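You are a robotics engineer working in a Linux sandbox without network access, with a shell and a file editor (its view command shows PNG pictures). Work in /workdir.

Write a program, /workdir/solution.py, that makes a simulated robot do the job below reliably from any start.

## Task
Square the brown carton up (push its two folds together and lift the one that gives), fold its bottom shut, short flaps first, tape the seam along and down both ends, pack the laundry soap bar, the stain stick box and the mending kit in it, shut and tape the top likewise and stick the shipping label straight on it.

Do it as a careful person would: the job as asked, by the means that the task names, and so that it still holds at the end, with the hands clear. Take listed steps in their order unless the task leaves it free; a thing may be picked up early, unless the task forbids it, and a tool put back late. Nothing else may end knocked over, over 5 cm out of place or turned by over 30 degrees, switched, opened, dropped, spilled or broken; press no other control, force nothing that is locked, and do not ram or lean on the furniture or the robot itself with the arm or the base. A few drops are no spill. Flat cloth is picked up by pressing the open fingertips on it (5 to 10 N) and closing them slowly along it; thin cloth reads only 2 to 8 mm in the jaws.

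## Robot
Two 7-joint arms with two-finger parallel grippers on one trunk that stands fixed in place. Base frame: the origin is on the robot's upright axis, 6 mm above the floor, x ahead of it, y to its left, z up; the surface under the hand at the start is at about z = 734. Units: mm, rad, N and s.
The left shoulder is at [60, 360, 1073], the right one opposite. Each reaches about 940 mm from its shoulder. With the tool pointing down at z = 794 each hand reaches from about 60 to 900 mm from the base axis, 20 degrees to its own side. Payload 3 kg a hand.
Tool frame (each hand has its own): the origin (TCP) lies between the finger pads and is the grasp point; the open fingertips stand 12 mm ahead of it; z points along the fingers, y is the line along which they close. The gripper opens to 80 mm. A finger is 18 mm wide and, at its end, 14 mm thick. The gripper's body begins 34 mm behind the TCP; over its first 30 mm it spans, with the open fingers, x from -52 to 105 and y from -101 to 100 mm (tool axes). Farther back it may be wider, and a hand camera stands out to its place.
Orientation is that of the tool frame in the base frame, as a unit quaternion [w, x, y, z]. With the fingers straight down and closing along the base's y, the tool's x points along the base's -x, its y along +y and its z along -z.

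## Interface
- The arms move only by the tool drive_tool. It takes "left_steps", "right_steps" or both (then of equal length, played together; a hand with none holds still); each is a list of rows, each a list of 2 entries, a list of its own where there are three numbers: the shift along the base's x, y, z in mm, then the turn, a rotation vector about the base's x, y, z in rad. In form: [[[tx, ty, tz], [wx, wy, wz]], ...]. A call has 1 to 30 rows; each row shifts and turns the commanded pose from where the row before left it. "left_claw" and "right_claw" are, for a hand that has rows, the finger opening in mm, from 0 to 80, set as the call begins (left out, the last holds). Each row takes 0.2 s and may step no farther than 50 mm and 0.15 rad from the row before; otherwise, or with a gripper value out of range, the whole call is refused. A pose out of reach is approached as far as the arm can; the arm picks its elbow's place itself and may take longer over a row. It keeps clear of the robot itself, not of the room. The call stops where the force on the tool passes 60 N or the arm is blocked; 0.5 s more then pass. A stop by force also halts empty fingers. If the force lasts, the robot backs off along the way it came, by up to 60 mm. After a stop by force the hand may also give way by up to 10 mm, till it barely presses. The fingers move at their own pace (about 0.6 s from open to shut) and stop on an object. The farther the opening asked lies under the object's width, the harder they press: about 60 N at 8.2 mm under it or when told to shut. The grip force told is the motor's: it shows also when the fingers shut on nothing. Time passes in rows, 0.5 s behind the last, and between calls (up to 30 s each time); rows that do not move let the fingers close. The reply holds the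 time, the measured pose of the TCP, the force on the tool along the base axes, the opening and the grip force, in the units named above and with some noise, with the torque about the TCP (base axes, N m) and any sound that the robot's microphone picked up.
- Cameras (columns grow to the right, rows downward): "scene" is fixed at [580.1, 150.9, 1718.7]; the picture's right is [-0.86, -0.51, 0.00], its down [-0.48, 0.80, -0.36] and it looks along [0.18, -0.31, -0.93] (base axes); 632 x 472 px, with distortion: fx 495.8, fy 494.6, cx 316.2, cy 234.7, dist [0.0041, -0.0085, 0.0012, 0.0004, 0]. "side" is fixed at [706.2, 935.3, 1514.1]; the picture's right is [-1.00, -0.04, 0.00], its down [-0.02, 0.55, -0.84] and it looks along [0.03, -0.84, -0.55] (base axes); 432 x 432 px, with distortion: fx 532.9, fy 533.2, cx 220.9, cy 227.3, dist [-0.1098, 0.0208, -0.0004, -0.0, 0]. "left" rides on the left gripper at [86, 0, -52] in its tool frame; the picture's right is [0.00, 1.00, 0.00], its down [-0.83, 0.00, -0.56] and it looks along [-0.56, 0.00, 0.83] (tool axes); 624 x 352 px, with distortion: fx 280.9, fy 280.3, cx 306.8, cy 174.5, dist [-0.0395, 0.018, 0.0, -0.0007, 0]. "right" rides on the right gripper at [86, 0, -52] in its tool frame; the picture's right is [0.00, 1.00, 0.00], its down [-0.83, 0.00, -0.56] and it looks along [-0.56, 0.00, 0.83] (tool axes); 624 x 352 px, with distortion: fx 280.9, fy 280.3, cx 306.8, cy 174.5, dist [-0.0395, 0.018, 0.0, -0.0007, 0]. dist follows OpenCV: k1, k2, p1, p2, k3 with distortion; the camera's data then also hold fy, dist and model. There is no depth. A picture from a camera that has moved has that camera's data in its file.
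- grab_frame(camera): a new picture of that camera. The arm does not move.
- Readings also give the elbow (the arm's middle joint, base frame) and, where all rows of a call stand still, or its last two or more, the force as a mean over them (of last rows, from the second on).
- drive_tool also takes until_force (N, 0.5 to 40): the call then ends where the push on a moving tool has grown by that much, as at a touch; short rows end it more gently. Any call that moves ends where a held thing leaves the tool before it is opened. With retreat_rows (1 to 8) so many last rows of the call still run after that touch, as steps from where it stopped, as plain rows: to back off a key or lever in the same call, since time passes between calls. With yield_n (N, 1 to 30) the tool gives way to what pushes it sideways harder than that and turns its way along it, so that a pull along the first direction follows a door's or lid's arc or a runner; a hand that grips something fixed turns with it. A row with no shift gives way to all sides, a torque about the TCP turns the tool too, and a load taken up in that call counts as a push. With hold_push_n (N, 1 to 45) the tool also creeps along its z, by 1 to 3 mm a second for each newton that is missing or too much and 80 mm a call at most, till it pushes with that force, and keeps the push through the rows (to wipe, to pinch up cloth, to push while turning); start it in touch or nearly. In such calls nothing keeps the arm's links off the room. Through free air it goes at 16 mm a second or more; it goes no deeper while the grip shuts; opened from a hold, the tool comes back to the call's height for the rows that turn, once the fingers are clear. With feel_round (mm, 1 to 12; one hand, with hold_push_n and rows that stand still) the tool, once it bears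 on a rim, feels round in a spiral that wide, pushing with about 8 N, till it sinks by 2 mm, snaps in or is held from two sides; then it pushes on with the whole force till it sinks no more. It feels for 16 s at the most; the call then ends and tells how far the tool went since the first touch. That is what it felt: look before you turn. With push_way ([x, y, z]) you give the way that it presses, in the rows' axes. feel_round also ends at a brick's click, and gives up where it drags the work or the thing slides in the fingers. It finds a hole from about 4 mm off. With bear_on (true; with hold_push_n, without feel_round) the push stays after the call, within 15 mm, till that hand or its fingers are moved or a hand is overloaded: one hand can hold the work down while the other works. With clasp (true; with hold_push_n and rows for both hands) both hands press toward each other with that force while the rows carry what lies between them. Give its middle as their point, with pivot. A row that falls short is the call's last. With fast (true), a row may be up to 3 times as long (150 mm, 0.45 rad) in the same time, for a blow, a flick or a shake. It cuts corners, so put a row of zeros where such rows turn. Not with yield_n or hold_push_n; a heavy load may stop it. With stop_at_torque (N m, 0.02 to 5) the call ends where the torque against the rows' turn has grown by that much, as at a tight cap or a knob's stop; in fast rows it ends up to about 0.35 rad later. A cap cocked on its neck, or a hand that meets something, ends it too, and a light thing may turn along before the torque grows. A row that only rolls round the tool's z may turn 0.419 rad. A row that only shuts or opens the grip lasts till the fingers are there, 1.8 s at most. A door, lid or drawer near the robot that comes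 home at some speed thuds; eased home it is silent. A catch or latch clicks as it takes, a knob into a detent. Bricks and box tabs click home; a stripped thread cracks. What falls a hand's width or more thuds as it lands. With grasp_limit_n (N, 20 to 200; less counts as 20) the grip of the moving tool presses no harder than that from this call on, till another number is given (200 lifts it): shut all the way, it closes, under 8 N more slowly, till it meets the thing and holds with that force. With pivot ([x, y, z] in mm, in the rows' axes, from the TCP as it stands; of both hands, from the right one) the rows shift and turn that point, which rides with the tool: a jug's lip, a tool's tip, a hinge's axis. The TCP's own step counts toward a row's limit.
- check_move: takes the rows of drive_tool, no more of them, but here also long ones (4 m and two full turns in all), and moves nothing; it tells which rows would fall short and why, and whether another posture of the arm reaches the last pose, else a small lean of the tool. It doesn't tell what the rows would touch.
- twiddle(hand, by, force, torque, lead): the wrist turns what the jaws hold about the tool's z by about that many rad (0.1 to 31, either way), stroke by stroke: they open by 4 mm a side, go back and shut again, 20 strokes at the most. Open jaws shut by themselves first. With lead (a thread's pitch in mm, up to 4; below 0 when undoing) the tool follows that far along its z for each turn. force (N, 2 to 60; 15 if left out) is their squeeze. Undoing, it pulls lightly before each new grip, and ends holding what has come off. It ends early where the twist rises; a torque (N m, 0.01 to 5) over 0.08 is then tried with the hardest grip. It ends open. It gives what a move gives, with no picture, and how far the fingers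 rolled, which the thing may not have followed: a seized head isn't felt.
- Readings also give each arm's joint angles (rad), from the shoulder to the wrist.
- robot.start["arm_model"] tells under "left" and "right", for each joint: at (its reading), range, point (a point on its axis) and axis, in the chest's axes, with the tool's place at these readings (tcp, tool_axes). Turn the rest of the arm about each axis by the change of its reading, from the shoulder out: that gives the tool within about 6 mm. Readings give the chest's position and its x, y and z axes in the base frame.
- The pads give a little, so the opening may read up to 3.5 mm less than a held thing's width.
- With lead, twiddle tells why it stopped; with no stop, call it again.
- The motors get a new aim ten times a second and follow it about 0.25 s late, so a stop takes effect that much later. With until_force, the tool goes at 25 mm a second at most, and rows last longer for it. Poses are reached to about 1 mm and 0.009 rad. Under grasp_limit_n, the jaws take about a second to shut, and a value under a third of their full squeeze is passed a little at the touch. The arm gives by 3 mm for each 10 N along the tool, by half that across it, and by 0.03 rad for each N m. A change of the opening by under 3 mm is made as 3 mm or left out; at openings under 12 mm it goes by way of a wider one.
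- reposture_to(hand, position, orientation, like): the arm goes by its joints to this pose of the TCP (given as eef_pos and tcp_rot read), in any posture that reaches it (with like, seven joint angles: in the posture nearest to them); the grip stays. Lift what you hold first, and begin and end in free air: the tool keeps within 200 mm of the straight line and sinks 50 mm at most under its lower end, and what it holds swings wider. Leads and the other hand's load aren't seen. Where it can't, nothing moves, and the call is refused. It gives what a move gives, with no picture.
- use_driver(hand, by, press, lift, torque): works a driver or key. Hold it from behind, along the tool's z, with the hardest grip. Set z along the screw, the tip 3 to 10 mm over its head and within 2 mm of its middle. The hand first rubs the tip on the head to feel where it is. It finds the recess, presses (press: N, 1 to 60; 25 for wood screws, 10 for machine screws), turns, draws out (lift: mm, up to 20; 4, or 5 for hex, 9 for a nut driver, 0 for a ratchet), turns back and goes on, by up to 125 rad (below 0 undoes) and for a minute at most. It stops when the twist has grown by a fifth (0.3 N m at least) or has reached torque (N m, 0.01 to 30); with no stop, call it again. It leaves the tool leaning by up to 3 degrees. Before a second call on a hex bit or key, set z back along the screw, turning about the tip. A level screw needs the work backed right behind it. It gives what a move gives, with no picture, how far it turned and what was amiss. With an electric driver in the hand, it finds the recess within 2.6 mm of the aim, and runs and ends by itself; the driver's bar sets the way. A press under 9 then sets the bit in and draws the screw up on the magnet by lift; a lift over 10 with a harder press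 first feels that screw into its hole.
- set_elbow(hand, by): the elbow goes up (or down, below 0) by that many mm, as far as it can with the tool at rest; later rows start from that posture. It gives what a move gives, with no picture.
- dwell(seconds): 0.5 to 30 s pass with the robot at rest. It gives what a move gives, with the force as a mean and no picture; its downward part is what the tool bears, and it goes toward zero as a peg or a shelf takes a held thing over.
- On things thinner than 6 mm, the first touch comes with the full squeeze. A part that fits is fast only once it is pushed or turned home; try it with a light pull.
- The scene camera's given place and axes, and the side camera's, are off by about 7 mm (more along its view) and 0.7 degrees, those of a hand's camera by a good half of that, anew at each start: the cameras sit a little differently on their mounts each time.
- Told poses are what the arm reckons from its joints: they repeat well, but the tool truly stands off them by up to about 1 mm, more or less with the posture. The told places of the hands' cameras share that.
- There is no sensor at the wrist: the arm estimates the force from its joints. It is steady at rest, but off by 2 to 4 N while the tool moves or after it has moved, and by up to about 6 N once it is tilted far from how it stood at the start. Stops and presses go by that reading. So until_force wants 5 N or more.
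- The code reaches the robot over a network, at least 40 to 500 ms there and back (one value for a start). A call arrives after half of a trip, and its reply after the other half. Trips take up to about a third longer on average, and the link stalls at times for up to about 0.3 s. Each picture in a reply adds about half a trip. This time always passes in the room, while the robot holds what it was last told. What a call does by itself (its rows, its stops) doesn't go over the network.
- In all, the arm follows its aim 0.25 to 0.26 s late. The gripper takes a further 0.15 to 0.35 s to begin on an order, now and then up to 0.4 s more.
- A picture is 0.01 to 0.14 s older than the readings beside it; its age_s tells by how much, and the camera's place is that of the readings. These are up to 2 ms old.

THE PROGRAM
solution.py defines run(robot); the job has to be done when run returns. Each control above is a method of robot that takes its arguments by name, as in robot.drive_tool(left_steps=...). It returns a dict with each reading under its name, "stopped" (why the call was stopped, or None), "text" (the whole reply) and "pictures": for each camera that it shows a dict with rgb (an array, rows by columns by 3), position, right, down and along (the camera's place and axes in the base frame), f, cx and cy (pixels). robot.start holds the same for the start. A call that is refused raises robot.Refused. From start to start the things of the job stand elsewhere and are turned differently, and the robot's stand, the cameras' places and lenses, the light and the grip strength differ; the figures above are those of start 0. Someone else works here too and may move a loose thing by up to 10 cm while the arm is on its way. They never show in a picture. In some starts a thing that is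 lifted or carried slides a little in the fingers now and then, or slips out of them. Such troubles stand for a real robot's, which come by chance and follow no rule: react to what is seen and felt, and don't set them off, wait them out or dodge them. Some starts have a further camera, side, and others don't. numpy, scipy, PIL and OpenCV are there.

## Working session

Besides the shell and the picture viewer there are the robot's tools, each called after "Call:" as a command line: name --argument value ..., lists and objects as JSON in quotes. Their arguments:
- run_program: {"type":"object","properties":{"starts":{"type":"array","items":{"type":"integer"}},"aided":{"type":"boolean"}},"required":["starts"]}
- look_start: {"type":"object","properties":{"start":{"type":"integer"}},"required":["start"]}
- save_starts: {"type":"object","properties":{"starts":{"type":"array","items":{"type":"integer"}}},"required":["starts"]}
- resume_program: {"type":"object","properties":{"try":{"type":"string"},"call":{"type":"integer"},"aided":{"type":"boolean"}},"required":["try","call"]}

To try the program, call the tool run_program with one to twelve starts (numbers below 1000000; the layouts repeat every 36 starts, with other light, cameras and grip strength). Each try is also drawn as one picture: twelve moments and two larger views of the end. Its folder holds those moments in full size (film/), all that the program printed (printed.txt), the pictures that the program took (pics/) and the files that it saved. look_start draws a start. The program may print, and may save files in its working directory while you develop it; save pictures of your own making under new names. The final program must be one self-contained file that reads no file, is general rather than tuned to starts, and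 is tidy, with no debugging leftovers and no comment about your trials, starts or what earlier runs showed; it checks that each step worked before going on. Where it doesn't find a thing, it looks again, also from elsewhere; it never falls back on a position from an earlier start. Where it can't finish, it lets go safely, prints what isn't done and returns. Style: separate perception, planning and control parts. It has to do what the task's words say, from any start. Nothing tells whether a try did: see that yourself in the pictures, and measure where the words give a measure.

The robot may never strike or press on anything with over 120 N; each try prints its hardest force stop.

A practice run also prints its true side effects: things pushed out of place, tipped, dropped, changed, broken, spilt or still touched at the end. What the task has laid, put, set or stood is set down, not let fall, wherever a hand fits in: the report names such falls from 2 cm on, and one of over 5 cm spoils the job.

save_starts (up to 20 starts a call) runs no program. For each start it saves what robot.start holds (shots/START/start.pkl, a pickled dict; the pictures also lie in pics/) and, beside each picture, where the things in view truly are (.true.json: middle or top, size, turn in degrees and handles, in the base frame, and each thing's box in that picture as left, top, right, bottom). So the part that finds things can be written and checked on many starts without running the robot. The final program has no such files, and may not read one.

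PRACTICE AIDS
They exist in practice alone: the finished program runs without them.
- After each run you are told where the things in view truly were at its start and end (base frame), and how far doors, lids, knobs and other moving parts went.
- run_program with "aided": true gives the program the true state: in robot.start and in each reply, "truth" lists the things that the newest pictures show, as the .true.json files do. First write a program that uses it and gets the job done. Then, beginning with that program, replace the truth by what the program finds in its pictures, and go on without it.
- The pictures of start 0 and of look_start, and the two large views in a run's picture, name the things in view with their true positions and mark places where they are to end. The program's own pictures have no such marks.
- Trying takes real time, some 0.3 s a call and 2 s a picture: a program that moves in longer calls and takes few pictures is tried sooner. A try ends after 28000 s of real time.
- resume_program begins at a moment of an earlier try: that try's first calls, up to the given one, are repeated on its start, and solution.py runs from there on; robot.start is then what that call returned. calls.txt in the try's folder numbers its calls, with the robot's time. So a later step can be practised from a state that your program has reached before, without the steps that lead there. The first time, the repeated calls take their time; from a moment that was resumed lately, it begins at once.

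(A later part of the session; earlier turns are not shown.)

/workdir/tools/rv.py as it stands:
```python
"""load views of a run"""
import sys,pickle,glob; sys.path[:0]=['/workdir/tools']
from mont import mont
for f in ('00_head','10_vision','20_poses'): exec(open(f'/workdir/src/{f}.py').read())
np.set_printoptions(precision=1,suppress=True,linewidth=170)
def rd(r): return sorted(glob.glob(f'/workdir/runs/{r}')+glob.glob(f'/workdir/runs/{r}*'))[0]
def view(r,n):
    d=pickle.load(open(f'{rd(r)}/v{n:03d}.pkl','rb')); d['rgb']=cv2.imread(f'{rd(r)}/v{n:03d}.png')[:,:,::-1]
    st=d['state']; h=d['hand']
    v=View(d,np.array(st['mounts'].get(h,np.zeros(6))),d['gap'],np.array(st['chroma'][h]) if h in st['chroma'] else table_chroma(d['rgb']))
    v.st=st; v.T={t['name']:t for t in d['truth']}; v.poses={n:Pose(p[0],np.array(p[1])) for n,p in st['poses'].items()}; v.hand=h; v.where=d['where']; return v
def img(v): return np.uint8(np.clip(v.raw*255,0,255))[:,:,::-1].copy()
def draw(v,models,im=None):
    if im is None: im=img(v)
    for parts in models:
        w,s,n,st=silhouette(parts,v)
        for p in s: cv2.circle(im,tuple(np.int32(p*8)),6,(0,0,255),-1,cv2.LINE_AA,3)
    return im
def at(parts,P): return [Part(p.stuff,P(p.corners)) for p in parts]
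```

Call:
run_program --starts '[2063,2064,2065,2066,2067,2068,2069,2070,2071,2072,2073,2074]' --aided true

```text
start 2063: the program ran to its end; ended at 1761 s after 765 calls; force stops 0; side effects: none; picture: runs/124_start2063/film.png
truly, at the start (base frame, mm): brown carton middle [604.0, -43.0, 746.0], turned -86.0 degrees; laundry soap bar middle [576.0, 127.0, 761.0], turned -13.0 degrees; brown carton inside top [559.0, -46.0, 833.0], turned -86.0 degrees; stain stick box middle [504.0, 231.0, 762.0], turned 4.0 degrees; mending kit middle [605.0, 246.0, 758.0], turned 79.0 degrees; shipping label middle [716.0, 220.0, 819.0], turned -86.0 degrees; brown carton back bottom flap middle [522.0, -219.0, 756.0], turned to 0.0 degrees (shut 90.0, open 0.0); brown carton back wall middle [616.0, -212.0, 756.0], turned to 178.0 degrees (shut 90.0, open 0.0); brown carton front bottom flap middle [510.0, -50.0, 746.0], turned to 0.0 degrees (shut 90.0, open 0.0); brown carton back top flap middle [709.0, -206.0, 756.0], turned to 0.0 degrees (shut 90.0, open 0.0); brown carton left bottom flap middle [512.0, -14.0, 753.0], turned to 0.0 degrees (shut 90.0, open 0.0); brown carton left wall middle [601.0, -8.0, 753.0], turned to 2.0 degrees (shut 90.0, open 0.0); label feeder middle [742.0, 222.0, 782.0], turned -86.0 degrees; brown carton front top flap middle [697.0, -36.0, 746.0], turned to 0.0 degrees (shut 90.0, open 0.0); brown carton left top flap middle [691.0, -2.0, 753.0], turned to 0.0 degrees (shut 90.0, open 0.0); blue tape gun middle [658.0, -476.0, 773.0], turned 14.0 degrees
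truly, at the end (base frame, mm): brown carton middle [689.0, 22.0, 797.0], turned -10.0 degrees; laundry soap bar middle [698.0, -77.0, 767.0], turned -100.0 degrees; brown carton inside top [673.0, -63.0, 752.0], turned -10.0 degrees; stain stick box middle [647.0, -85.0, 768.0], turned -101.0 degrees; mending kit middle [676.0, -100.0, 799.0], turned 81.0 degrees; shipping label middle [680.0, -18.0, 849.0], turned -99.0 degrees; blue tape gun middle [659.0, -475.0, 773.0], turned 14.0 degrees
truly, parts that move: brown carton back bottom flap turns from 90 (shut) to 0 (open) degrees: 0 at the start, 0 to 90.3 on the way, 90 at the end; brown carton back wall turns from 90 (shut) to 0 (open) degrees: 178 at the start, 45 to 178 on the way, 91.5 at the end; brown carton front bottom flap turns from 90 (shut) to 0 (open) degrees: 0 at the start, 0 to 90.4 on the way, 90 at the end; brown carton back top flap turns from 90 (shut) to 0 (open) degrees: 0 at the start, -0.5 to 90.4 on the way, 90.2 at the end; brown carton left bottom flap turns from 90 (shut) to 0 (open) degrees: 0 at the start, 0 to 152.6 on the way, 89.7 at the end; brown carton left wall turns from 90 (shut) to 0 (open) degrees: 2 at the start, 2 to 135 on the way, 88.5 at the end; brown carton front top flap turns from 90 (shut) to 0 (open) degrees: 0 at the start, 0 to 90.4 on the way, 90.2 at the end; brown carton left top flap turns from 90 (shut) to 0 (open) degrees: 0 at the start, 0 to 144.4 on the way, 90 at the end
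ALL DONE sim 1761s real 1958s

start 2064: the program ran to its end; ended at 1285 s after 562 calls; force stops 0; side effects: none; picture: runs/124_start2064/film.png
truly, at the start (base frame, mm): brown carton middle [586.0, -161.0, 744.0], turned -88.0 degrees; laundry soap bar middle [570.0, 41.0, 759.0], turned 176.0 degrees; brown carton inside top [541.0, -163.0, 831.0], turned -88.0 degrees; stain stick box middle [598.0, 117.0, 760.0], turned 0.0 degrees; mending kit middle [676.0, 28.0, 756.0], turned -102.0 degrees; shipping label middle [822.0, 67.0, 817.0], turned -123.0 degrees; brown carton back bottom flap middle [499.0, -335.0, 754.0], turned to 0.0 degrees (shut 90.0, open 0.0); brown carton back wall middle [593.0, -331.0, 754.0], turned to 178.0 degrees (shut 90.0, open 0.0); brown carton back top flap middle [687.0, -327.0, 754.0], turned to 0.0 degrees (shut 90.0, open 0.0); brown carton front bottom flap middle [492.0, -165.0, 744.0], turned to 0.0 degrees (shut 90.0, open 0.0); brown carton left bottom flap middle [495.0, -130.0, 751.0], turned to 0.0 degrees (shut 90.0, open 0.0); brown carton left wall middle [585.0, -126.0, 751.0], turned to 2.0 degrees (shut 90.0, open 0.0); brown carton front top flap middle [680.0, -158.0, 744.0], turned to 0.0 degrees (shut 90.0, open 0.0); brown carton left top flap middle [674.0, -123.0, 751.0], turned to 0.0 degrees (shut 90.0, open 0.0); label feeder middle [844.0, 53.0, 780.0], turned -123.0 degrees; blue tape gun middle [740.0, -563.0, 771.0], turned -5.0 degrees
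truly, at the end (base frame, mm): brown carton middle [677.0, -197.0, 795.0], turned 164.0 degrees; laundry soap bar middle [673.0, -117.0, 765.0], turned 75.0 degrees; brown carton inside top [700.0, -113.0, 750.0], turned 164.0 degrees; stain stick box middle [716.0, -148.0, 766.0], turned 76.0 degrees; mending kit middle [683.0, -146.0, 797.0], turned 77.0 degrees; shipping label middle [706.0, -68.0, 847.0], turned -105.0 degrees
truly, parts that move: brown carton back bottom flap turns from 90 (shut) to 0 (open) degrees: 0 at the start, -0.6 to 90.3 on the way, 90 at the end; brown carton back wall turns from 90 (shut) to 0 (open) degrees: 178 at the start, 45 to 178 on the way, 92.1 at the end; brown carton back top flap turns from 90 (shut) to 0 (open) degrees: 0 at the start, -0.5 to 90.3 on the way, 90.2 at the end; brown carton front bottom flap turns from 90 (shut) to 0 (open) degrees: 0 at the start, -1.3 to 90.4 on the way, 90 at the end; brown carton left bottom flap turns from 90 (shut) to 0 (open) degrees: 0 at the start, 0 to 151.8 on the way, 89.7 at the end; brown carton left wall turns from 90 (shut) to 0 (open) degrees: 2 at the start, 2 to 135 on the way, 87.9 at the end; brown carton front top flap turns from 90 (shut) to 0 (open) degrees: 0 at the start, -0.1 to 90.3 on the way, 90.2 at the end; brown carton left top flap turns from 90 (shut) to 0 (open) degrees: 0 at the start, 0 to 148.7 on the way, 90 at the end
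ALL DONE sim 1285s real 1598s

start 2065: the program ran to its end; ended at 1394 s after 647 calls; force stops 0; side effects: none; picture: runs/124_start2065/film.png
truly, at the start (base frame, mm): brown carton middle [670.0, -179.0, 741.0], turned -95.0 degrees; laundry soap bar middle [606.0, 26.0, 756.0], turned -5.0 degrees; brown carton inside top [625.0, -176.0, 828.0], turned -95.0 degrees; stain stick box middle [612.0, 106.0, 757.0], turned -5.0 degrees; mending kit middle [717.0, 93.0, 753.0], turned -95.0 degrees; shipping label middle [820.0, 65.0, 815.0], turned -95.0 degrees; brown carton back bottom flap middle [563.0, -341.0, 751.0], turned to 0.0 degrees (shut 90.0, open 0.0); brown carton front bottom flap middle [576.0, -172.0, 741.0], turned to 0.0 degrees (shut 90.0, open 0.0); brown carton left bottom flap middle [583.0, -137.0, 748.0], turned to 0.0 degrees (shut 90.0, open 0.0); brown carton right bottom flap middle [564.0, -376.0, 744.0], turned to -0.0 degrees (shut 90.0, open 0.0); brown carton back wall middle [656.0, -349.0, 751.0], turned to 178.0 degrees (shut 90.0, open 0.0); brown carton left wall middle [672.0, -144.0, 748.0], turned to 2.0 degrees (shut 90.0, open 0.0); brown carton right wall middle [653.0, -384.0, 744.0], turned to 2.0 degrees (shut 90.0, open 0.0); brown carton back top flap middle [750.0, -356.0, 751.0], turned to 0.0 degrees (shut 90.0, open 0.0); brown carton front top flap middle [763.0, -187.0, 741.0], turned to 0.0 degrees (shut 90.0, open 0.0); brown carton left top flap middle [762.0, -151.0, 748.0], turned to 0.0 degrees (shut 90.0, open 0.0)
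truly, at the end (base frame, mm): brown carton middle [709.0, -4.0, 792.0], turned -10.0 degrees; laundry soap bar middle [673.0, -97.0, 762.0], turned -99.0 degrees; brown carton inside top [694.0, -90.0, 747.0], turned -10.0 degrees; stain stick box middle [716.0, -121.0, 763.0], turned 81.0 degrees; mending kit middle [686.0, -124.0, 795.0], turned 82.0 degrees; shipping label middle [702.0, -45.0, 844.0], turned -99.0 degrees; blue tape gun middle [660.0, -616.0, 768.0], turned 5.0 degrees
truly, parts that move: brown carton back bottom flap turns from 90 (shut) to 0 (open) degrees: 0 at the start, 0 to 90.3 on the way, 90 at the end; brown carton front bottom flap turns from 90 (shut) to 0 (open) degrees: 0 at the start, 0 to 90.3 on the way, 90 at the end; brown carton left bottom flap turns from 90 (shut) to 0 (open) degrees: 0 at the start, 0 to 149.7 on the way, 89.7 at the end; brown carton right bottom flap turns from 90 (shut) to 0 (open) degrees: -0 at the start, -0 to 149.8 on the way, 89.7 at the end; brown carton back wall turns from 90 (shut) to 0 (open) degrees: 178 at the start, 45 to 178 on the way, 92.2 at the end; brown carton left wall turns from 90 (shut) to 0 (open) degrees: 2 at the start, 2 to 135 on the way, 87.8 at the end; brown carton right wall turns from 90 (shut) to 0 (open) degrees: 2 at the start, 2 to 135 on the way, 87.8 at the end; brown carton back top flap turns from 90 (shut) to 0 (open) degrees: 0 at the start, -0.2 to 90.3 on the way, 90.2 at the end
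ALL DONE sim 1394s real 1596s

start 2066: the program ran to its end; ended at 1301 s after 570 calls; force stops 0; side effects: none; picture: runs/124_start2066/film.png
truly, at the start (base frame, mm): brown carton middle [743.0, -250.0, 744.0], turned -90.0 degrees; laundry soap bar middle [557.0, -25.0, 759.0], turned -143.0 degrees; brown carton inside top [698.0, -250.0, 831.0], turned -90.0 degrees; stain stick box middle [537.0, 91.0, 760.0], turned 8.0 degrees; mending kit middle [669.0, 89.0, 756.0], turned -93.0 degrees; shipping label middle [778.0, -13.0, 817.0], turned -79.0 degrees; brown carton back bottom flap middle [650.0, -421.0, 754.0], turned to 0.0 degrees (shut 90.0, open 0.0); brown carton right bottom flap middle [655.0, -456.0, 747.0], turned to -0.0 degrees (shut 90.0, open 0.0); brown carton front bottom flap middle [649.0, -251.0, 744.0], turned to 0.0 degrees (shut 90.0, open 0.0); brown carton left bottom flap middle [653.0, -216.0, 751.0], turned to 0.0 degrees (shut 90.0, open 0.0); brown carton back wall middle [744.0, -420.0, 754.0], turned to 178.0 degrees (shut 90.0, open 0.0); brown carton left wall middle [743.0, -215.0, 751.0], turned to 2.0 degrees (shut 90.0, open 0.0); brown carton back top flap middle [838.0, -419.0, 754.0], turned to 0.0 degrees (shut 90.0, open 0.0); blue tape gun middle [744.0, -636.0, 771.0], turned 19.0 degrees; brown carton front top flap middle [837.0, -249.0, 744.0], turned to 0.0 degrees (shut 90.0, open 0.0); brown carton left top flap middle [833.0, -214.0, 751.0], turned to 0.0 degrees (shut 90.0, open 0.0)
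truly, at the end (base frame, mm): brown carton middle [600.0, -352.0, 795.0], turned -170.0 degrees; laundry soap bar middle [602.0, -251.0, 765.0], turned 102.0 degrees; brown carton inside top [585.0, -267.0, 750.0], turned -170.0 degrees; stain stick box middle [548.0, -244.0, 766.0], turned -79.0 degrees; mending kit middle [581.0, -231.0, 797.0], turned -78.0 degrees; shipping label middle [569.0, -225.0, 847.0], turned -79.0 degrees; brown carton right top flap middle [504.0, -280.0, 841.0], turned to 91.1 degrees (shut 90.0, open 0.0); brown carton right wall middle [462.0, -289.0, 795.0], turned to 87.8 degrees (shut 90.0, open 0.0); brown carton front top flap middle [593.0, -310.0, 845.0], turned to 90.2 degrees (shut 90.0, open 0.0)
truly, parts that move: brown carton back bottom flap turns from 90 (shut) to 0 (open) degrees: 0 at the start, -0.2 to 90.3 on the way, 90 at the end; brown carton right bottom flap turns from 90 (shut) to 0 (open) degrees: -0 at the start, -0 to 152.6 on the way, 89.8 at the end; brown carton front bottom flap turns from 90 (shut) to 0 (open) degrees: 0 at the start, -0.4 to 90.3 on the way, 90 at the end; brown carton left bottom flap turns from 90 (shut) to 0 (open) degrees: 0 at the start, 0 to 150.3 on the way, 89.7 at the end; brown carton back wall turns from 90 (shut) to 0 (open) degrees: 178 at the start, 45 to 178 on the way, 92.2 at the end; brown carton left wall turns from 90 (shut) to 0 (open) degrees: 2 at the start, 2 to 135 on the way, 87.8 at the end; brown carton back top flap turns from 90 (shut) to 0 (open) degrees: 0 at the start, 0 to 90.3 on the way, 90.2 at the end; brown carton front top flap turns from 90 (shut) to 0 (open) degrees: 0 at the start, 0 to 90.3 on the way, 90.2 at the end
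ALL DONE sim 1300s real 1581s

start 2067: the program ran to its end; ended at 1452 s after 573 calls; force stops 0; side effects: none; picture: runs/124_start2067/film.png
truly, at the start (base frame, mm): brown carton middle [635.0, -206.0, 744.0], turned -88.0 degrees; laundry soap bar middle [648.0, -24.0, 759.0], turned -178.0 degrees; brown carton inside top [590.0, -208.0, 831.0], turned -88.0 degrees; stain stick box middle [609.0, 71.0, 760.0], turned -8.0 degrees; mending kit middle [758.0, 3.0, 756.0], turned -88.0 degrees; shipping label middle [888.0, 22.0, 818.0], turned -99.0 degrees; brown carton back bottom flap middle [547.0, -380.0, 754.0], turned to 0.0 degrees (shut 90.0, open 0.0); brown carton back wall middle [641.0, -376.0, 754.0], turned to 178.0 degrees (shut 90.0, open 0.0); brown carton right bottom flap middle [552.0, -415.0, 747.0], turned to -0.0 degrees (shut 90.0, open 0.0); brown carton front bottom flap middle [541.0, -210.0, 744.0], turned to 0.0 degrees (shut 90.0, open 0.0); brown carton right wall middle [642.0, -412.0, 747.0], turned to 2.0 degrees (shut 90.0, open 0.0); brown carton left bottom flap middle [544.0, -175.0, 751.0], turned to 0.0 degrees (shut 90.0, open 0.0); brown carton left wall middle [634.0, -171.0, 751.0], turned to 2.0 degrees (shut 90.0, open 0.0); brown carton back top flap middle [735.0, -373.0, 754.0], turned to 0.0 degrees (shut 90.0, open 0.0); brown carton front top flap middle [729.0, -203.0, 744.0], turned to 0.0 degrees (shut 90.0, open 0.0); brown carton left top flap middle [723.0, -168.0, 751.0], turned to 0.0 degrees (shut 90.0, open 0.0)
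truly, at the end (base frame, mm): brown carton middle [705.0, -218.0, 795.0], turned 159.0 degrees; laundry soap bar middle [710.0, -140.0, 765.0], turned -112.0 degrees; brown carton inside top [736.0, -137.0, 750.0], turned 159.0 degrees; stain stick box middle [747.0, -172.0, 766.0], turned 69.0 degrees; mending kit middle [716.0, -170.0, 797.0], turned 71.0 degrees; shipping label middle [746.0, -93.0, 847.0], turned -110.0 degrees
truly, parts that move: brown carton back bottom flap turns from 90 (shut) to 0 (open) degrees: 0 at the start, -0.2 to 90.4 on the way, 90 at the end; brown carton back wall turns from 90 (shut) to 0 (open) degrees: 178 at the start, 45 to 178 on the way, 91.8 at the end; brown carton right bottom flap turns from 90 (shut) to 0 (open) degrees: -0 at the start, -0 to 153.2 on the way, 89.7 at the end; brown carton front bottom flap turns from 90 (shut) to 0 (open) degrees: 0 at the start, 0 to 90.4 on the way, 90 at the end; brown carton right wall turns from 90 (shut) to 0 (open) degrees: 2 at the start, 2 to 135 on the way, 88.2 at the end; brown carton left bottom flap turns from 90 (shut) to 0 (open) degrees: 0 at the start, 0 to 152.1 on the way, 89.7 at the end; brown carton left wall turns from 90 (shut) to 0 (open) degrees: 2 at the start, 2 to 135 on the way, 88.2 at the end; brown carton back top flap turns from 90 (shut) to 0 (open) degrees: 0 at the start, -0.4 to 90.3 on the way, 90.2 at the end
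ALL DONE sim 1452s real 1690s

start 2068: the program ran to its end; ended at 1356 s after 602 calls; force stops 0; side effects: none; picture: runs/124_start2068/film.png
truly, at the start (base frame, mm): brown carton middle [714.0, -145.0, 741.0], turned -78.0 degrees; laundry soap bar middle [643.0, 61.0, 756.0], turned 47.0 degrees; brown carton inside top [671.0, -154.0, 828.0], turned -78.0 degrees; stain stick box middle [641.0, 171.0, 757.0], turned 6.0 degrees; mending kit middle [746.0, 176.0, 753.0], turned -84.0 degrees; shipping label middle [852.0, 166.0, 815.0], turned -84.0 degrees; brown carton left bottom flap middle [619.0, -129.0, 748.0], turned to 0.0 degrees (shut 90.0, open 0.0); brown carton front bottom flap middle [623.0, -165.0, 741.0], turned to 0.0 degrees (shut 90.0, open 0.0); brown carton back bottom flap middle [659.0, -331.0, 751.0], turned to 0.0 degrees (shut 90.0, open 0.0); label feeder middle [878.0, 169.0, 777.0], turned -84.0 degrees; brown carton right bottom flap middle [670.0, -364.0, 744.0], turned to -0.0 degrees (shut 90.0, open 0.0); brown carton left wall middle [707.0, -110.0, 748.0], turned to 2.0 degrees (shut 90.0, open 0.0); brown carton back wall middle [750.0, -311.0, 751.0], turned to 178.0 degrees (shut 90.0, open 0.0); brown carton right wall middle [758.0, -345.0, 744.0], turned to 2.0 degrees (shut 90.0, open 0.0)
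truly, at the end (base frame, mm): brown carton middle [694.0, -205.0, 792.0], turned 165.0 degrees; laundry soap bar middle [687.0, -127.0, 762.0], turned 76.0 degrees; brown carton inside top [716.0, -121.0, 747.0], turned 165.0 degrees; stain stick box middle [731.0, -157.0, 763.0], turned 75.0 degrees; mending kit middle [698.0, -156.0, 794.0], turned 77.0 degrees; shipping label middle [721.0, -74.0, 844.0], turned -104.0 degrees
truly, parts that move: brown carton left bottom flap turns from 90 (shut) to 0 (open) degrees: 0 at the start, 0 to 151.9 on the way, 89.7 at the end; brown carton front bottom flap turns from 90 (shut) to 0 (open) degrees: 0 at the start, 0 to 90.3 on the way, 90 at the end; brown carton back bottom flap turns from 90 (shut) to 0 (open) degrees: 0 at the start, -0.6 to 90.3 on the way, 90 at the end; brown carton right bottom flap turns from 90 (shut) to 0 (open) degrees: -0 at the start, -0 to 151.9 on the way, 89.7 at the end; brown carton left wall turns from 90 (shut) to 0 (open) degrees: 2 at the start, 2 to 135 on the way, 87.8 at the end; brown carton back wall turns from 90 (shut) to 0 (open) degrees: 178 at the start, 45 to 178 on the way, 92.2 at the end; brown carton right wall turns from 90 (shut) to 0 (open) degrees: 2 at the start, 2 to 135 on the way, 87.8 at the end; brown carton left top flap turns from 90 (shut) to 0 (open) degrees: 0 at the start, 0 to 149 on the way, 89.9 at the end
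ALL DONE sim 1356s real 1581s

start 2069: the program ran to its end; ended at 1616 s after 644 calls; force stops 0; side effects: none; picture: runs/124_start2069/film.png
truly, at the start (base frame, mm): brown carton middle [715.0, -206.0, 750.0], turned -91.0 degrees; laundry soap bar middle [643.0, -35.0, 765.0], turned -176.0 degrees; brown carton inside top [671.0, -205.0, 837.0], turned -91.0 degrees; stain stick box middle [560.0, 68.0, 766.0], turned -13.0 degrees; mending kit middle [737.0, 10.0, 762.0], turned -88.0 degrees; shipping label middle [851.0, 14.0, 823.0], turned -72.0 degrees; label feeder middle [876.0, 22.0, 786.0], turned -72.0 degrees; brown carton front bottom flap middle [622.0, -204.0, 750.0], turned to 0.0 degrees (shut 90.0, open 0.0); brown carton left bottom flap middle [626.0, -169.0, 757.0], turned to 0.0 degrees (shut 90.0, open 0.0); brown carton back bottom flap middle [618.0, -374.0, 760.0], turned to 0.0 degrees (shut 90.0, open 0.0); brown carton left wall middle [716.0, -171.0, 757.0], turned to 2.0 degrees (shut 90.0, open 0.0); brown carton right bottom flap middle [621.0, -409.0, 753.0], turned to -0.0 degrees (shut 90.0, open 0.0); brown carton left top flap middle [806.0, -173.0, 757.0], turned to 0.0 degrees (shut 90.0, open 0.0); brown carton back wall middle [711.0, -376.0, 760.0], turned to 178.0 degrees (shut 90.0, open 0.0); brown carton front top flap middle [809.0, -208.0, 750.0], turned to 0.0 degrees (shut 90.0, open 0.0)
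truly, at the end (base frame, mm): brown carton middle [603.0, -357.0, 801.0], turned -170.0 degrees; laundry soap bar middle [606.0, -255.0, 771.0], turned 102.0 degrees; brown carton inside top [588.0, -271.0, 756.0], turned -170.0 degrees; mending kit middle [584.0, -232.0, 803.0], turned -78.0 degrees; shipping label middle [574.0, -228.0, 853.0], turned -79.0 degrees; brown carton right top flap middle [507.0, -284.0, 847.0], turned to 89.9 degrees (shut 90.0, open 0.0); brown carton right wall middle [465.0, -292.0, 801.0], turned to 87.8 degrees (shut 90.0, open 0.0); brown carton front top flap middle [596.0, -314.0, 851.0], turned to 90.2 degrees (shut 90.0, open 0.0)
truly, parts that move: brown carton front bottom flap turns from 90 (shut) to 0 (open) degrees: 0 at the start, -1.2 to 90.3 on the way, 90 at the end; brown carton left bottom flap turns from 90 (shut) to 0 (open) degrees: 0 at the start, 0 to 153.3 on the way, 89.7 at the end; brown carton back bottom flap turns from 90 (shut) to 0 (open) degrees: 0 at the start, -0.1 to 90.3 on the way, 90 at the end; brown carton left wall turns from 90 (shut) to 0 (open) degrees: 2 at the start, 2 to 135 on the way, 87.8 at the end; brown carton right bottom flap turns from 90 (shut) to 0 (open) degrees: -0 at the start, -0 to 152.4 on the way, 89.8 at the end; brown carton left top flap turns from 90 (shut) to 0 (open) degrees: 0 at the start, -0.5 to 150.9 on the way, 90.6 at the end; brown carton back wall turns from 90 (shut) to 0 (open) degrees: 178 at the start, 45 to 178 on the way, 92.2 at the end; brown carton front top flap turns from 90 (shut) to 0 (open) degrees: 0 at the start, 0 to 90.3 on the way, 90.2 at the end
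ALL DONE sim 1616s real 1821s

start 2070: the program ran to its end; ended at 1500 s after 613 calls; force stops 0; side effects: none; picture: runs/124_start2070/film.png
truly, at the start (base frame, mm): brown carton middle [677.0, -153.0, 742.0], turned -90.0 degrees; laundry soap bar middle [595.0, 46.0, 758.0], turned 0.0 degrees; brown carton inside top [632.0, -154.0, 829.0], turned -90.0 degrees; stain stick box middle [595.0, 126.0, 759.0], turned 0.0 degrees; mending kit middle [703.0, 74.0, 755.0], turned 86.0 degrees; shipping label middle [805.0, 102.0, 816.0], turned -90.0 degrees; brown carton back bottom flap middle [584.0, -324.0, 752.0], turned to 0.0 degrees (shut 90.0, open 0.0); brown carton front bottom flap middle [583.0, -154.0, 742.0], turned to 0.0 degrees (shut 90.0, open 0.0); brown carton left bottom flap middle [586.0, -119.0, 749.0], turned to 0.0 degrees (shut 90.0, open 0.0); brown carton back wall middle [678.0, -323.0, 752.0], turned to 178.0 degrees (shut 90.0, open 0.0); brown carton left wall middle [676.0, -118.0, 749.0], turned to 2.0 degrees (shut 90.0, open 0.0); brown carton back top flap middle [772.0, -323.0, 752.0], turned to 0.0 degrees (shut 90.0, open 0.0); brown carton front top flap middle [770.0, -153.0, 742.0], turned to 0.0 degrees (shut 90.0, open 0.0); brown carton left top flap middle [766.0, -118.0, 749.0], turned to 0.0 degrees (shut 90.0, open 0.0); label feeder middle [831.0, 103.0, 778.0], turned -90.0 degrees; blue tape gun middle [704.0, -589.0, 770.0], turned 10.0 degrees
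truly, at the end (base frame, mm): brown carton middle [706.0, 18.0, 793.0], turned -11.0 degrees; laundry soap bar middle [668.0, -74.0, 764.0], turned -100.0 degrees; brown carton inside top [690.0, -68.0, 749.0], turned -11.0 degrees; stain stick box middle [713.0, -101.0, 764.0], turned 80.0 degrees; mending kit middle [680.0, -103.0, 796.0], turned -100.0 degrees; shipping label middle [697.0, -22.0, 846.0], turned -100.0 degrees
truly, parts that move: brown carton back bottom flap turns from 90 (shut) to 0 (open) degrees: 0 at the start, -0.3 to 90.3 on the way, 90 at the end; brown carton front bottom flap turns from 90 (shut) to 0 (open) degrees: 0 at the start, -0.3 to 90.3 on the way, 90 at the end; brown carton left bottom flap turns from 90 (shut) to 0 (open) degrees: 0 at the start, 0 to 150.2 on the way, 89.7 at the end; brown carton back wall turns from 90 (shut) to 0 (open) degrees: 178 at the start, 45 to 178 on the way, 92.2 at the end; brown carton left wall turns from 90 (shut) to 0 (open) degrees: 2 at the start, 2 to 135 on the way, 87.8 at the end; brown carton back top flap turns from 90 (shut) to 0 (open) degrees: 0 at the start, -1.5 to 90.3 on the way, 90.2 at the end; brown carton front top flap turns from 90 (shut) to 0 (open) degrees: 0 at the start, 0 to 90.3 on the way, 90.2 at the end; brown carton left top flap turns from 90 (shut) to 0 (open) degrees: 0 at the start, -0.5 to 154.3 on the way, 92.6 at the end
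ALL DONE sim 1500s real 1693s

start 2071: the program ran to its end; ended at 1502 s after 720 calls; force stops 0; side effects: none; picture: runs/124_start2071/film.png
truly, at the start (base frame, mm): brown carton middle [691.0, -92.0, 750.0], turned -96.0 degrees; laundry soap bar middle [641.0, 93.0, 766.0], turned -50.0 degrees; brown carton inside top [646.0, -87.0, 837.0], turned -96.0 degrees; stain stick box middle [641.0, 195.0, 767.0], turned -6.0 degrees; mending kit middle [745.0, 179.0, 763.0], turned -96.0 degrees; shipping label middle [847.0, 147.0, 824.0], turned -96.0 degrees; brown carton back bottom flap middle [579.0, -251.0, 760.0], turned to 0.0 degrees (shut 90.0, open 0.0); brown carton front bottom flap middle [598.0, -82.0, 750.0], turned to 0.0 degrees (shut 90.0, open 0.0); brown carton left bottom flap middle [605.0, -48.0, 757.0], turned to 0.0 degrees (shut 90.0, open 0.0); brown carton right bottom flap middle [580.0, -286.0, 753.0], turned to -0.0 degrees (shut 90.0, open 0.0); brown carton back wall middle [673.0, -261.0, 760.0], turned to 178.0 degrees (shut 90.0, open 0.0); brown carton left wall middle [695.0, -57.0, 757.0], turned to 2.0 degrees (shut 90.0, open 0.0); brown carton right wall middle [669.0, -296.0, 753.0], turned to 2.0 degrees (shut 90.0, open 0.0); brown carton back top flap middle [766.0, -271.0, 760.0], turned to 0.0 degrees (shut 90.0, open 0.0); brown carton front top flap middle [784.0, -102.0, 750.0], turned to 0.0 degrees (shut 90.0, open 0.0); brown carton left top flap middle [784.0, -67.0, 757.0], turned to 0.0 degrees (shut 90.0, open 0.0)
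truly, at the end (base frame, mm): brown carton middle [702.0, 19.0, 801.0], turned -11.0 degrees; laundry soap bar middle [710.0, -81.0, 772.0], turned -99.0 degrees; brown carton inside top [686.0, -66.0, 756.0], turned -11.0 degrees; stain stick box middle [659.0, -88.0, 773.0], turned 79.0 degrees; mending kit middle [689.0, -103.0, 804.0], turned -99.0 degrees; shipping label middle [696.0, -22.0, 854.0], turned -100.0 degrees; blue tape gun middle [670.0, -528.0, 778.0], turned 4.0 degrees
truly, parts that move: brown carton back bottom flap turns from 90 (shut) to 0 (open) degrees: 0 at the start, -0.2 to 90.3 on the way, 90 at the end; brown carton front bottom flap turns from 90 (shut) to 0 (open) degrees: 0 at the start, -0.1 to 90.3 on the way, 90 at the end; brown carton left bottom flap turns from 90 (shut) to 0 (open) degrees: 0 at the start, 0 to 153 on the way, 89.7 at the end; brown carton right bottom flap turns from 90 (shut) to 0 (open) degrees: -0 at the start, -0 to 152.6 on the way, 89.7 at the end; brown carton back wall turns from 90 (shut) to 0 (open) degrees: 178 at the start, 45 to 178 on the way, 92.2 at the end; brown carton left wall turns from 90 (shut) to 0 (open) degrees: 2 at the start, 2 to 135 on the way, 87.8 at the end; brown carton right wall turns from 90 (shut) to 0 (open) degrees: 2 at the start, 2 to 135 on the way, 87.8 at the end; brown carton back top flap turns from 90 (shut) to 0 (open) degrees: 0 at the start, -0.6 to 90.3 on the way, 90.2 at the end
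ALL DONE sim 1502s real 1730s

start 2072: the program ran to its end; ended at 1253 s after 556 calls; force stops 0; side effects: none; picture: runs/124_start2072/film.png
truly, at the start (base frame, mm): brown carton middle [647.0, -159.0, 747.0], turned -111.0 degrees; laundry soap bar middle [532.0, 40.0, 762.0], turned 91.0 degrees; brown carton inside top [605.0, -143.0, 834.0], turned -111.0 degrees; stain stick box middle [518.0, 137.0, 763.0], turned 0.0 degrees; mending kit middle [644.0, 127.0, 759.0], turned -11.0 degrees; shipping label middle [764.0, 94.0, 821.0], turned -108.0 degrees; brown carton back bottom flap middle [499.0, -285.0, 757.0], turned to 0.0 degrees (shut 90.0, open 0.0); brown carton back wall middle [587.0, -318.0, 757.0], turned to 178.0 degrees (shut 90.0, open 0.0); brown carton right bottom flap middle [490.0, -319.0, 750.0], turned to -0.0 degrees (shut 90.0, open 0.0); brown carton right wall middle [574.0, -351.0, 750.0], turned to 2.0 degrees (shut 90.0, open 0.0); brown carton front bottom flap middle [559.0, -126.0, 747.0], turned to 0.0 degrees (shut 90.0, open 0.0); brown carton left bottom flap middle [575.0, -94.0, 754.0], turned to 0.0 degrees (shut 90.0, open 0.0); brown carton back top flap middle [675.0, -351.0, 757.0], turned to 0.0 degrees (shut 90.0, open 0.0); brown carton left wall middle [659.0, -126.0, 754.0], turned to 2.0 degrees (shut 90.0, open 0.0); label feeder middle [789.0, 86.0, 783.0], turned -108.0 degrees; brown carton right top flap middle [659.0, -382.0, 750.0], turned to -0.0 degrees (shut 90.0, open 0.0)
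truly, at the end (base frame, mm): brown carton middle [681.0, 13.0, 798.0], turned -10.0 degrees; laundry soap bar middle [687.0, -89.0, 768.0], turned -100.0 degrees; brown carton inside top [666.0, -72.0, 753.0], turned -10.0 degrees; stain stick box middle [639.0, -95.0, 769.0], turned 80.0 degrees; mending kit middle [656.0, -104.0, 801.0], turned -98.0 degrees; shipping label middle [678.0, -28.0, 850.0], turned -99.0 degrees; blue tape gun middle [629.0, -588.0, 774.0], turned 27.0 degrees
truly, parts that move: brown carton back bottom flap turns from 90 (shut) to 0 (open) degrees: 0 at the start, -0.6 to 90.3 on the way, 90 at the end; brown carton back wall turns from 90 (shut) to 0 (open) degrees: 178 at the start, 45 to 178 on the way, 92.2 at the end; brown carton right bottom flap turns from 90 (shut) to 0 (open) degrees: -0 at the start, -0 to 153.2 on the way, 89.7 at the end; brown carton right wall turns from 90 (shut) to 0 (open) degrees: 2 at the start, 2 to 135 on the way, 87.8 at the end; brown carton front bottom flap turns from 90 (shut) to 0 (open) degrees: 0 at the start, -0.3 to 90.3 on the way, 90 at the end; brown carton left bottom flap turns from 90 (shut) to 0 (open) degrees: 0 at the start, 0 to 152.7 on the way, 89.7 at the end; brown carton back top flap turns from 90 (shut) to 0 (open) degrees: 0 at the start, -0.1 to 90.3 on the way, 90.2 at the end; brown carton left wall turns from 90 (shut) to 0 (open) degrees: 2 at the start, 2 to 135 on the way, 87.8 at the end
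ALL DONE sim 1253s real 1530s

start 2073: the program ran to its end; ended at 1271 s after 549 calls; force stops 0; side effects: none; picture: runs/124_start2073/film.png
truly, at the start (base frame, mm): brown carton middle [631.0, -192.0, 745.0], turned -100.0 degrees; laundry soap bar middle [496.0, 2.0, 760.0], turned -180.0 degrees; brown carton inside top [587.0, -184.0, 832.0], turned -100.0 degrees; stain stick box middle [488.0, 76.0, 761.0], turned -10.0 degrees; mending kit middle [629.0, -2.0, 757.0], turned 115.0 degrees; shipping label middle [747.0, 76.0, 819.0], turned -80.0 degrees; brown carton back bottom flap middle [510.0, -344.0, 755.0], turned to 0.0 degrees (shut 90.0, open 0.0); brown carton back wall middle [603.0, -359.0, 755.0], turned to 178.0 degrees (shut 90.0, open 0.0); brown carton front bottom flap middle [538.0, -176.0, 745.0], turned to 0.0 degrees (shut 90.0, open 0.0); brown carton left bottom flap middle [548.0, -142.0, 752.0], turned to 0.0 degrees (shut 90.0, open 0.0); brown carton left wall middle [637.0, -157.0, 752.0], turned to 2.0 degrees (shut 90.0, open 0.0); brown carton back top flap middle [695.0, -375.0, 755.0], turned to 0.0 degrees (shut 90.0, open 0.0); brown carton front top flap middle [723.0, -207.0, 745.0], turned to 0.0 degrees (shut 90.0, open 0.0); brown carton left top flap middle [725.0, -172.0, 752.0], turned to 0.0 degrees (shut 90.0, open 0.0); label feeder middle [772.0, 80.0, 781.0], turned -80.0 degrees; leaflet middle [944.0, -333.0, 876.0], turned -109.0 degrees
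truly, at the end (base frame, mm): brown carton middle [643.0, -202.0, 796.0], turned 165.0 degrees; laundry soap bar middle [637.0, -121.0, 766.0], turned -104.0 degrees; brown carton inside top [666.0, -118.0, 751.0], turned 165.0 degrees; stain stick box middle [683.0, -150.0, 767.0], turned 76.0 degrees; mending kit middle [647.0, -151.0, 798.0], turned 76.0 degrees; shipping label middle [672.0, -74.0, 848.0], turned -105.0 degrees; blue tape gun middle [671.0, -649.0, 772.0], turned 6.0 degrees
truly, parts that move: brown carton back bottom flap turns from 90 (shut) to 0 (open) degrees: 0 at the start, -0.4 to 90.3 on the way, 90 at the end; brown carton back wall turns from 90 (shut) to 0 (open) degrees: 178 at the start, 45 to 178 on the way, 92.2 at the end; brown carton front bottom flap turns from 90 (shut) to 0 (open) degrees: 0 at the start, 0 to 90.4 on the way, 90 at the end; brown carton left bottom flap turns from 90 (shut) to 0 (open) degrees: 0 at the start, 0 to 153.8 on the way, 89.7 at the end; brown carton left wall turns from 90 (shut) to 0 (open) degrees: 2 at the start, 2 to 135 on the way, 87.8 at the end; brown carton back top flap turns from 90 (shut) to 0 (open) degrees: 0 at the start, -1.6 to 90.4 on the way, 90.3 at the end; brown carton front top flap turns from 90 (shut) to 0 (open) degrees: 0 at the start, -0.5 to 90.4 on the way, 90.2 at the end; brown carton left top flap turns from 90 (shut) to 0 (open) degrees: 0 at the start, 0 to 150.1 on the way, 90.1 at the end
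ALL DONE sim 1271s real 1577s

start 2074: the program ran to its end; ended at 1322 s after 559 calls; force stops 0; side effects: none; picture: runs/124_start2074/film.png
truly, at the start (base frame, mm): brown carton middle [626.0, -76.0, 745.0], turned -76.0 degrees; laundry soap bar middle [471.0, 73.0, 760.0], turned -154.0 degrees; brown carton inside top [583.0, -87.0, 832.0], turned -76.0 degrees; stain stick box middle [473.0, 149.0, 761.0], turned 6.0 degrees; mending kit middle [603.0, 148.0, 757.0], turned -82.0 degrees; shipping label middle [714.0, 144.0, 819.0], turned -81.0 degrees; brown carton back wall middle [668.0, -241.0, 755.0], turned to 178.0 degrees (shut 90.0, open 0.0); brown carton back bottom flap middle [577.0, -264.0, 755.0], turned to 0.0 degrees (shut 90.0, open 0.0); brown carton back top flap middle [759.0, -217.0, 755.0], turned to 0.0 degrees (shut 90.0, open 0.0); label feeder middle [740.0, 148.0, 781.0], turned -81.0 degrees; brown carton front bottom flap middle [535.0, -99.0, 745.0], turned to 0.0 degrees (shut 90.0, open 0.0); brown carton left wall middle [617.0, -42.0, 752.0], turned to 2.0 degrees (shut 90.0, open 0.0); brown carton front top flap middle [717.0, -53.0, 745.0], turned to 0.0 degrees (shut 90.0, open 0.0); brown carton left bottom flap middle [530.0, -64.0, 752.0], turned to 0.0 degrees (shut 90.0, open 0.0); brown carton left top flap middle [704.0, -20.0, 752.0], turned to 0.0 degrees (shut 90.0, open 0.0); leaflet middle [985.0, -95.0, 876.0], turned -79.0 degrees
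truly, at the end (base frame, mm): brown carton middle [692.0, 20.0, 796.0], turned -10.0 degrees; laundry soap bar middle [699.0, -88.0, 766.0], turned -100.0 degrees; brown carton inside top [677.0, -66.0, 751.0], turned -10.0 degrees; stain stick box middle [651.0, -90.0, 767.0], turned 80.0 degrees; mending kit middle [670.0, -101.0, 799.0], turned 81.0 degrees; shipping label middle [684.0, -21.0, 848.0], turned -99.0 degrees
truly, parts that move: brown carton back wall turns from 90 (shut) to 0 (open) degrees: 178 at the start, 45 to 178 on the way, 92.2 at the end; brown carton back bottom flap turns from 90 (shut) to 0 (open) degrees: 0 at the start, -0.1 to 90.3 on the way, 90 at the end; brown carton back top flap turns from 90 (shut) to 0 (open) degrees: 0 at the start, -0.4 to 90.3 on the way, 90.2 at the end; brown carton front bottom flap turns from 90 (shut) to 0 (open) degrees: 0 at the start, -0.4 to 90.3 on the way, 90 at the end; brown carton left wall turns from 90 (shut) to 0 (open) degrees: 2 at the start, 2 to 135 on the way, 87.8 at the end; brown carton front top flap turns from 90 (shut) to 0 (open) degrees: 0 at the start, -0.3 to 90.4 on the way, 90.2 at the end; brown carton left bottom flap turns from 90 (shut) to 0 (open) degrees: 0 at the start, 0 to 151.6 on the way, 89.7 at the end; brown carton left top flap turns from 90 (shut) to 0 (open) degrees: 0 at the start, 0 to 153.1 on the way, 92 at the end
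ALL DONE sim 1322s real 1664s
```

```bash
cd /workdir && for r in runs/124_*; do echo "$r drags $(grep -c 'travel<drag' $r/log.txt) forcestops $(grep ' drag<' $r/log.txt | grep -c 'stopped') | $(grep '!!' $r/log.txt | awk '{print $2}' | sort | uniq -c | paste -sd' ')"; done; grep -h ' drag<' runs/124_*/log.txt | grep stopped | cut -c1-200 | head; cat tools/ends.py
```

```text
runs/124_start2063 drags 2 forcestops 0 |       1 Slipped
runs/124_start2064 drags 2 forcestops 0 |       1 Slipped
runs/124_start2065 drags 1 forcestops 0 | 
runs/124_start2066 drags 2 forcestops 0 | 
runs/124_start2067 drags 2 forcestops 0 | 
runs/124_start2068 drags 2 forcestops 0 |       1 FellShort       2 Slipped
runs/124_start2069 drags 2 forcestops 0 | 
runs/124_start2070 drags 1 forcestops 0 | 
runs/124_start2071 drags 3 forcestops 0 |       1 Slipped
runs/124_start2072 drags 2 forcestops 0 | 
runs/124_start2073 drags 2 forcestops 0 | 
runs/124_start2074 drags 2 forcestops 0 | 
"""ends.py run:n[:h] ... -> rectified visible end walls and top"""
import sys; sys.path[:0]=['/workdir/tools']
from rv import *
def rect(v,C,h):
    out=[]
    for s in (-1,1):
        g=C(np.stack(np.meshgrid([s*124.],np.arange(-95,95,1.),np.arange(h+8,h-112,-1.),indexing='ij'),-1)[0].transpose(1,0,2))
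        im=np.uint8(np.clip(v.at(v.raw,g),0,1)**.6*255)[:,:,::-1].copy()
        if s*C.local(v.camera.p)[0]>135:
            d=C.R[:,0]*s; cv2.putText(im,f'{v.n} {np.degrees(np.arctan2(d[1],d[0])):.0f}',(2,12),0,.45,(0,255,255),1); out.append(im)
    return out
ims=[]
for a in sys.argv[1:]:
    r,n,*h=a.split(':'); v=view(r,int(n)); v.n=n; h=float(h[0]) if h else SHUT_HEIGHT
    t=v.T['brown carton']; y=rad(t['yaw']); P=v.poses[CARTON]
    cs=[flat(t['centre'][0]-s*87*np.sin(y),t['centre'][1]+s*87*np.cos(y),v.st['table'],y) for s in (1,-1)]
    ims+=rect(v,min(cs,key=lambda c:np.linalg.norm(c.p-P.p)),h)
while len(ims)%6: ims.append(0*ims[0])
cv2.imwrite('/tmp/m.png',np.vstack([np.hstack(ims[k:k+6]) for k in range(0,len(ims),6)]))
```

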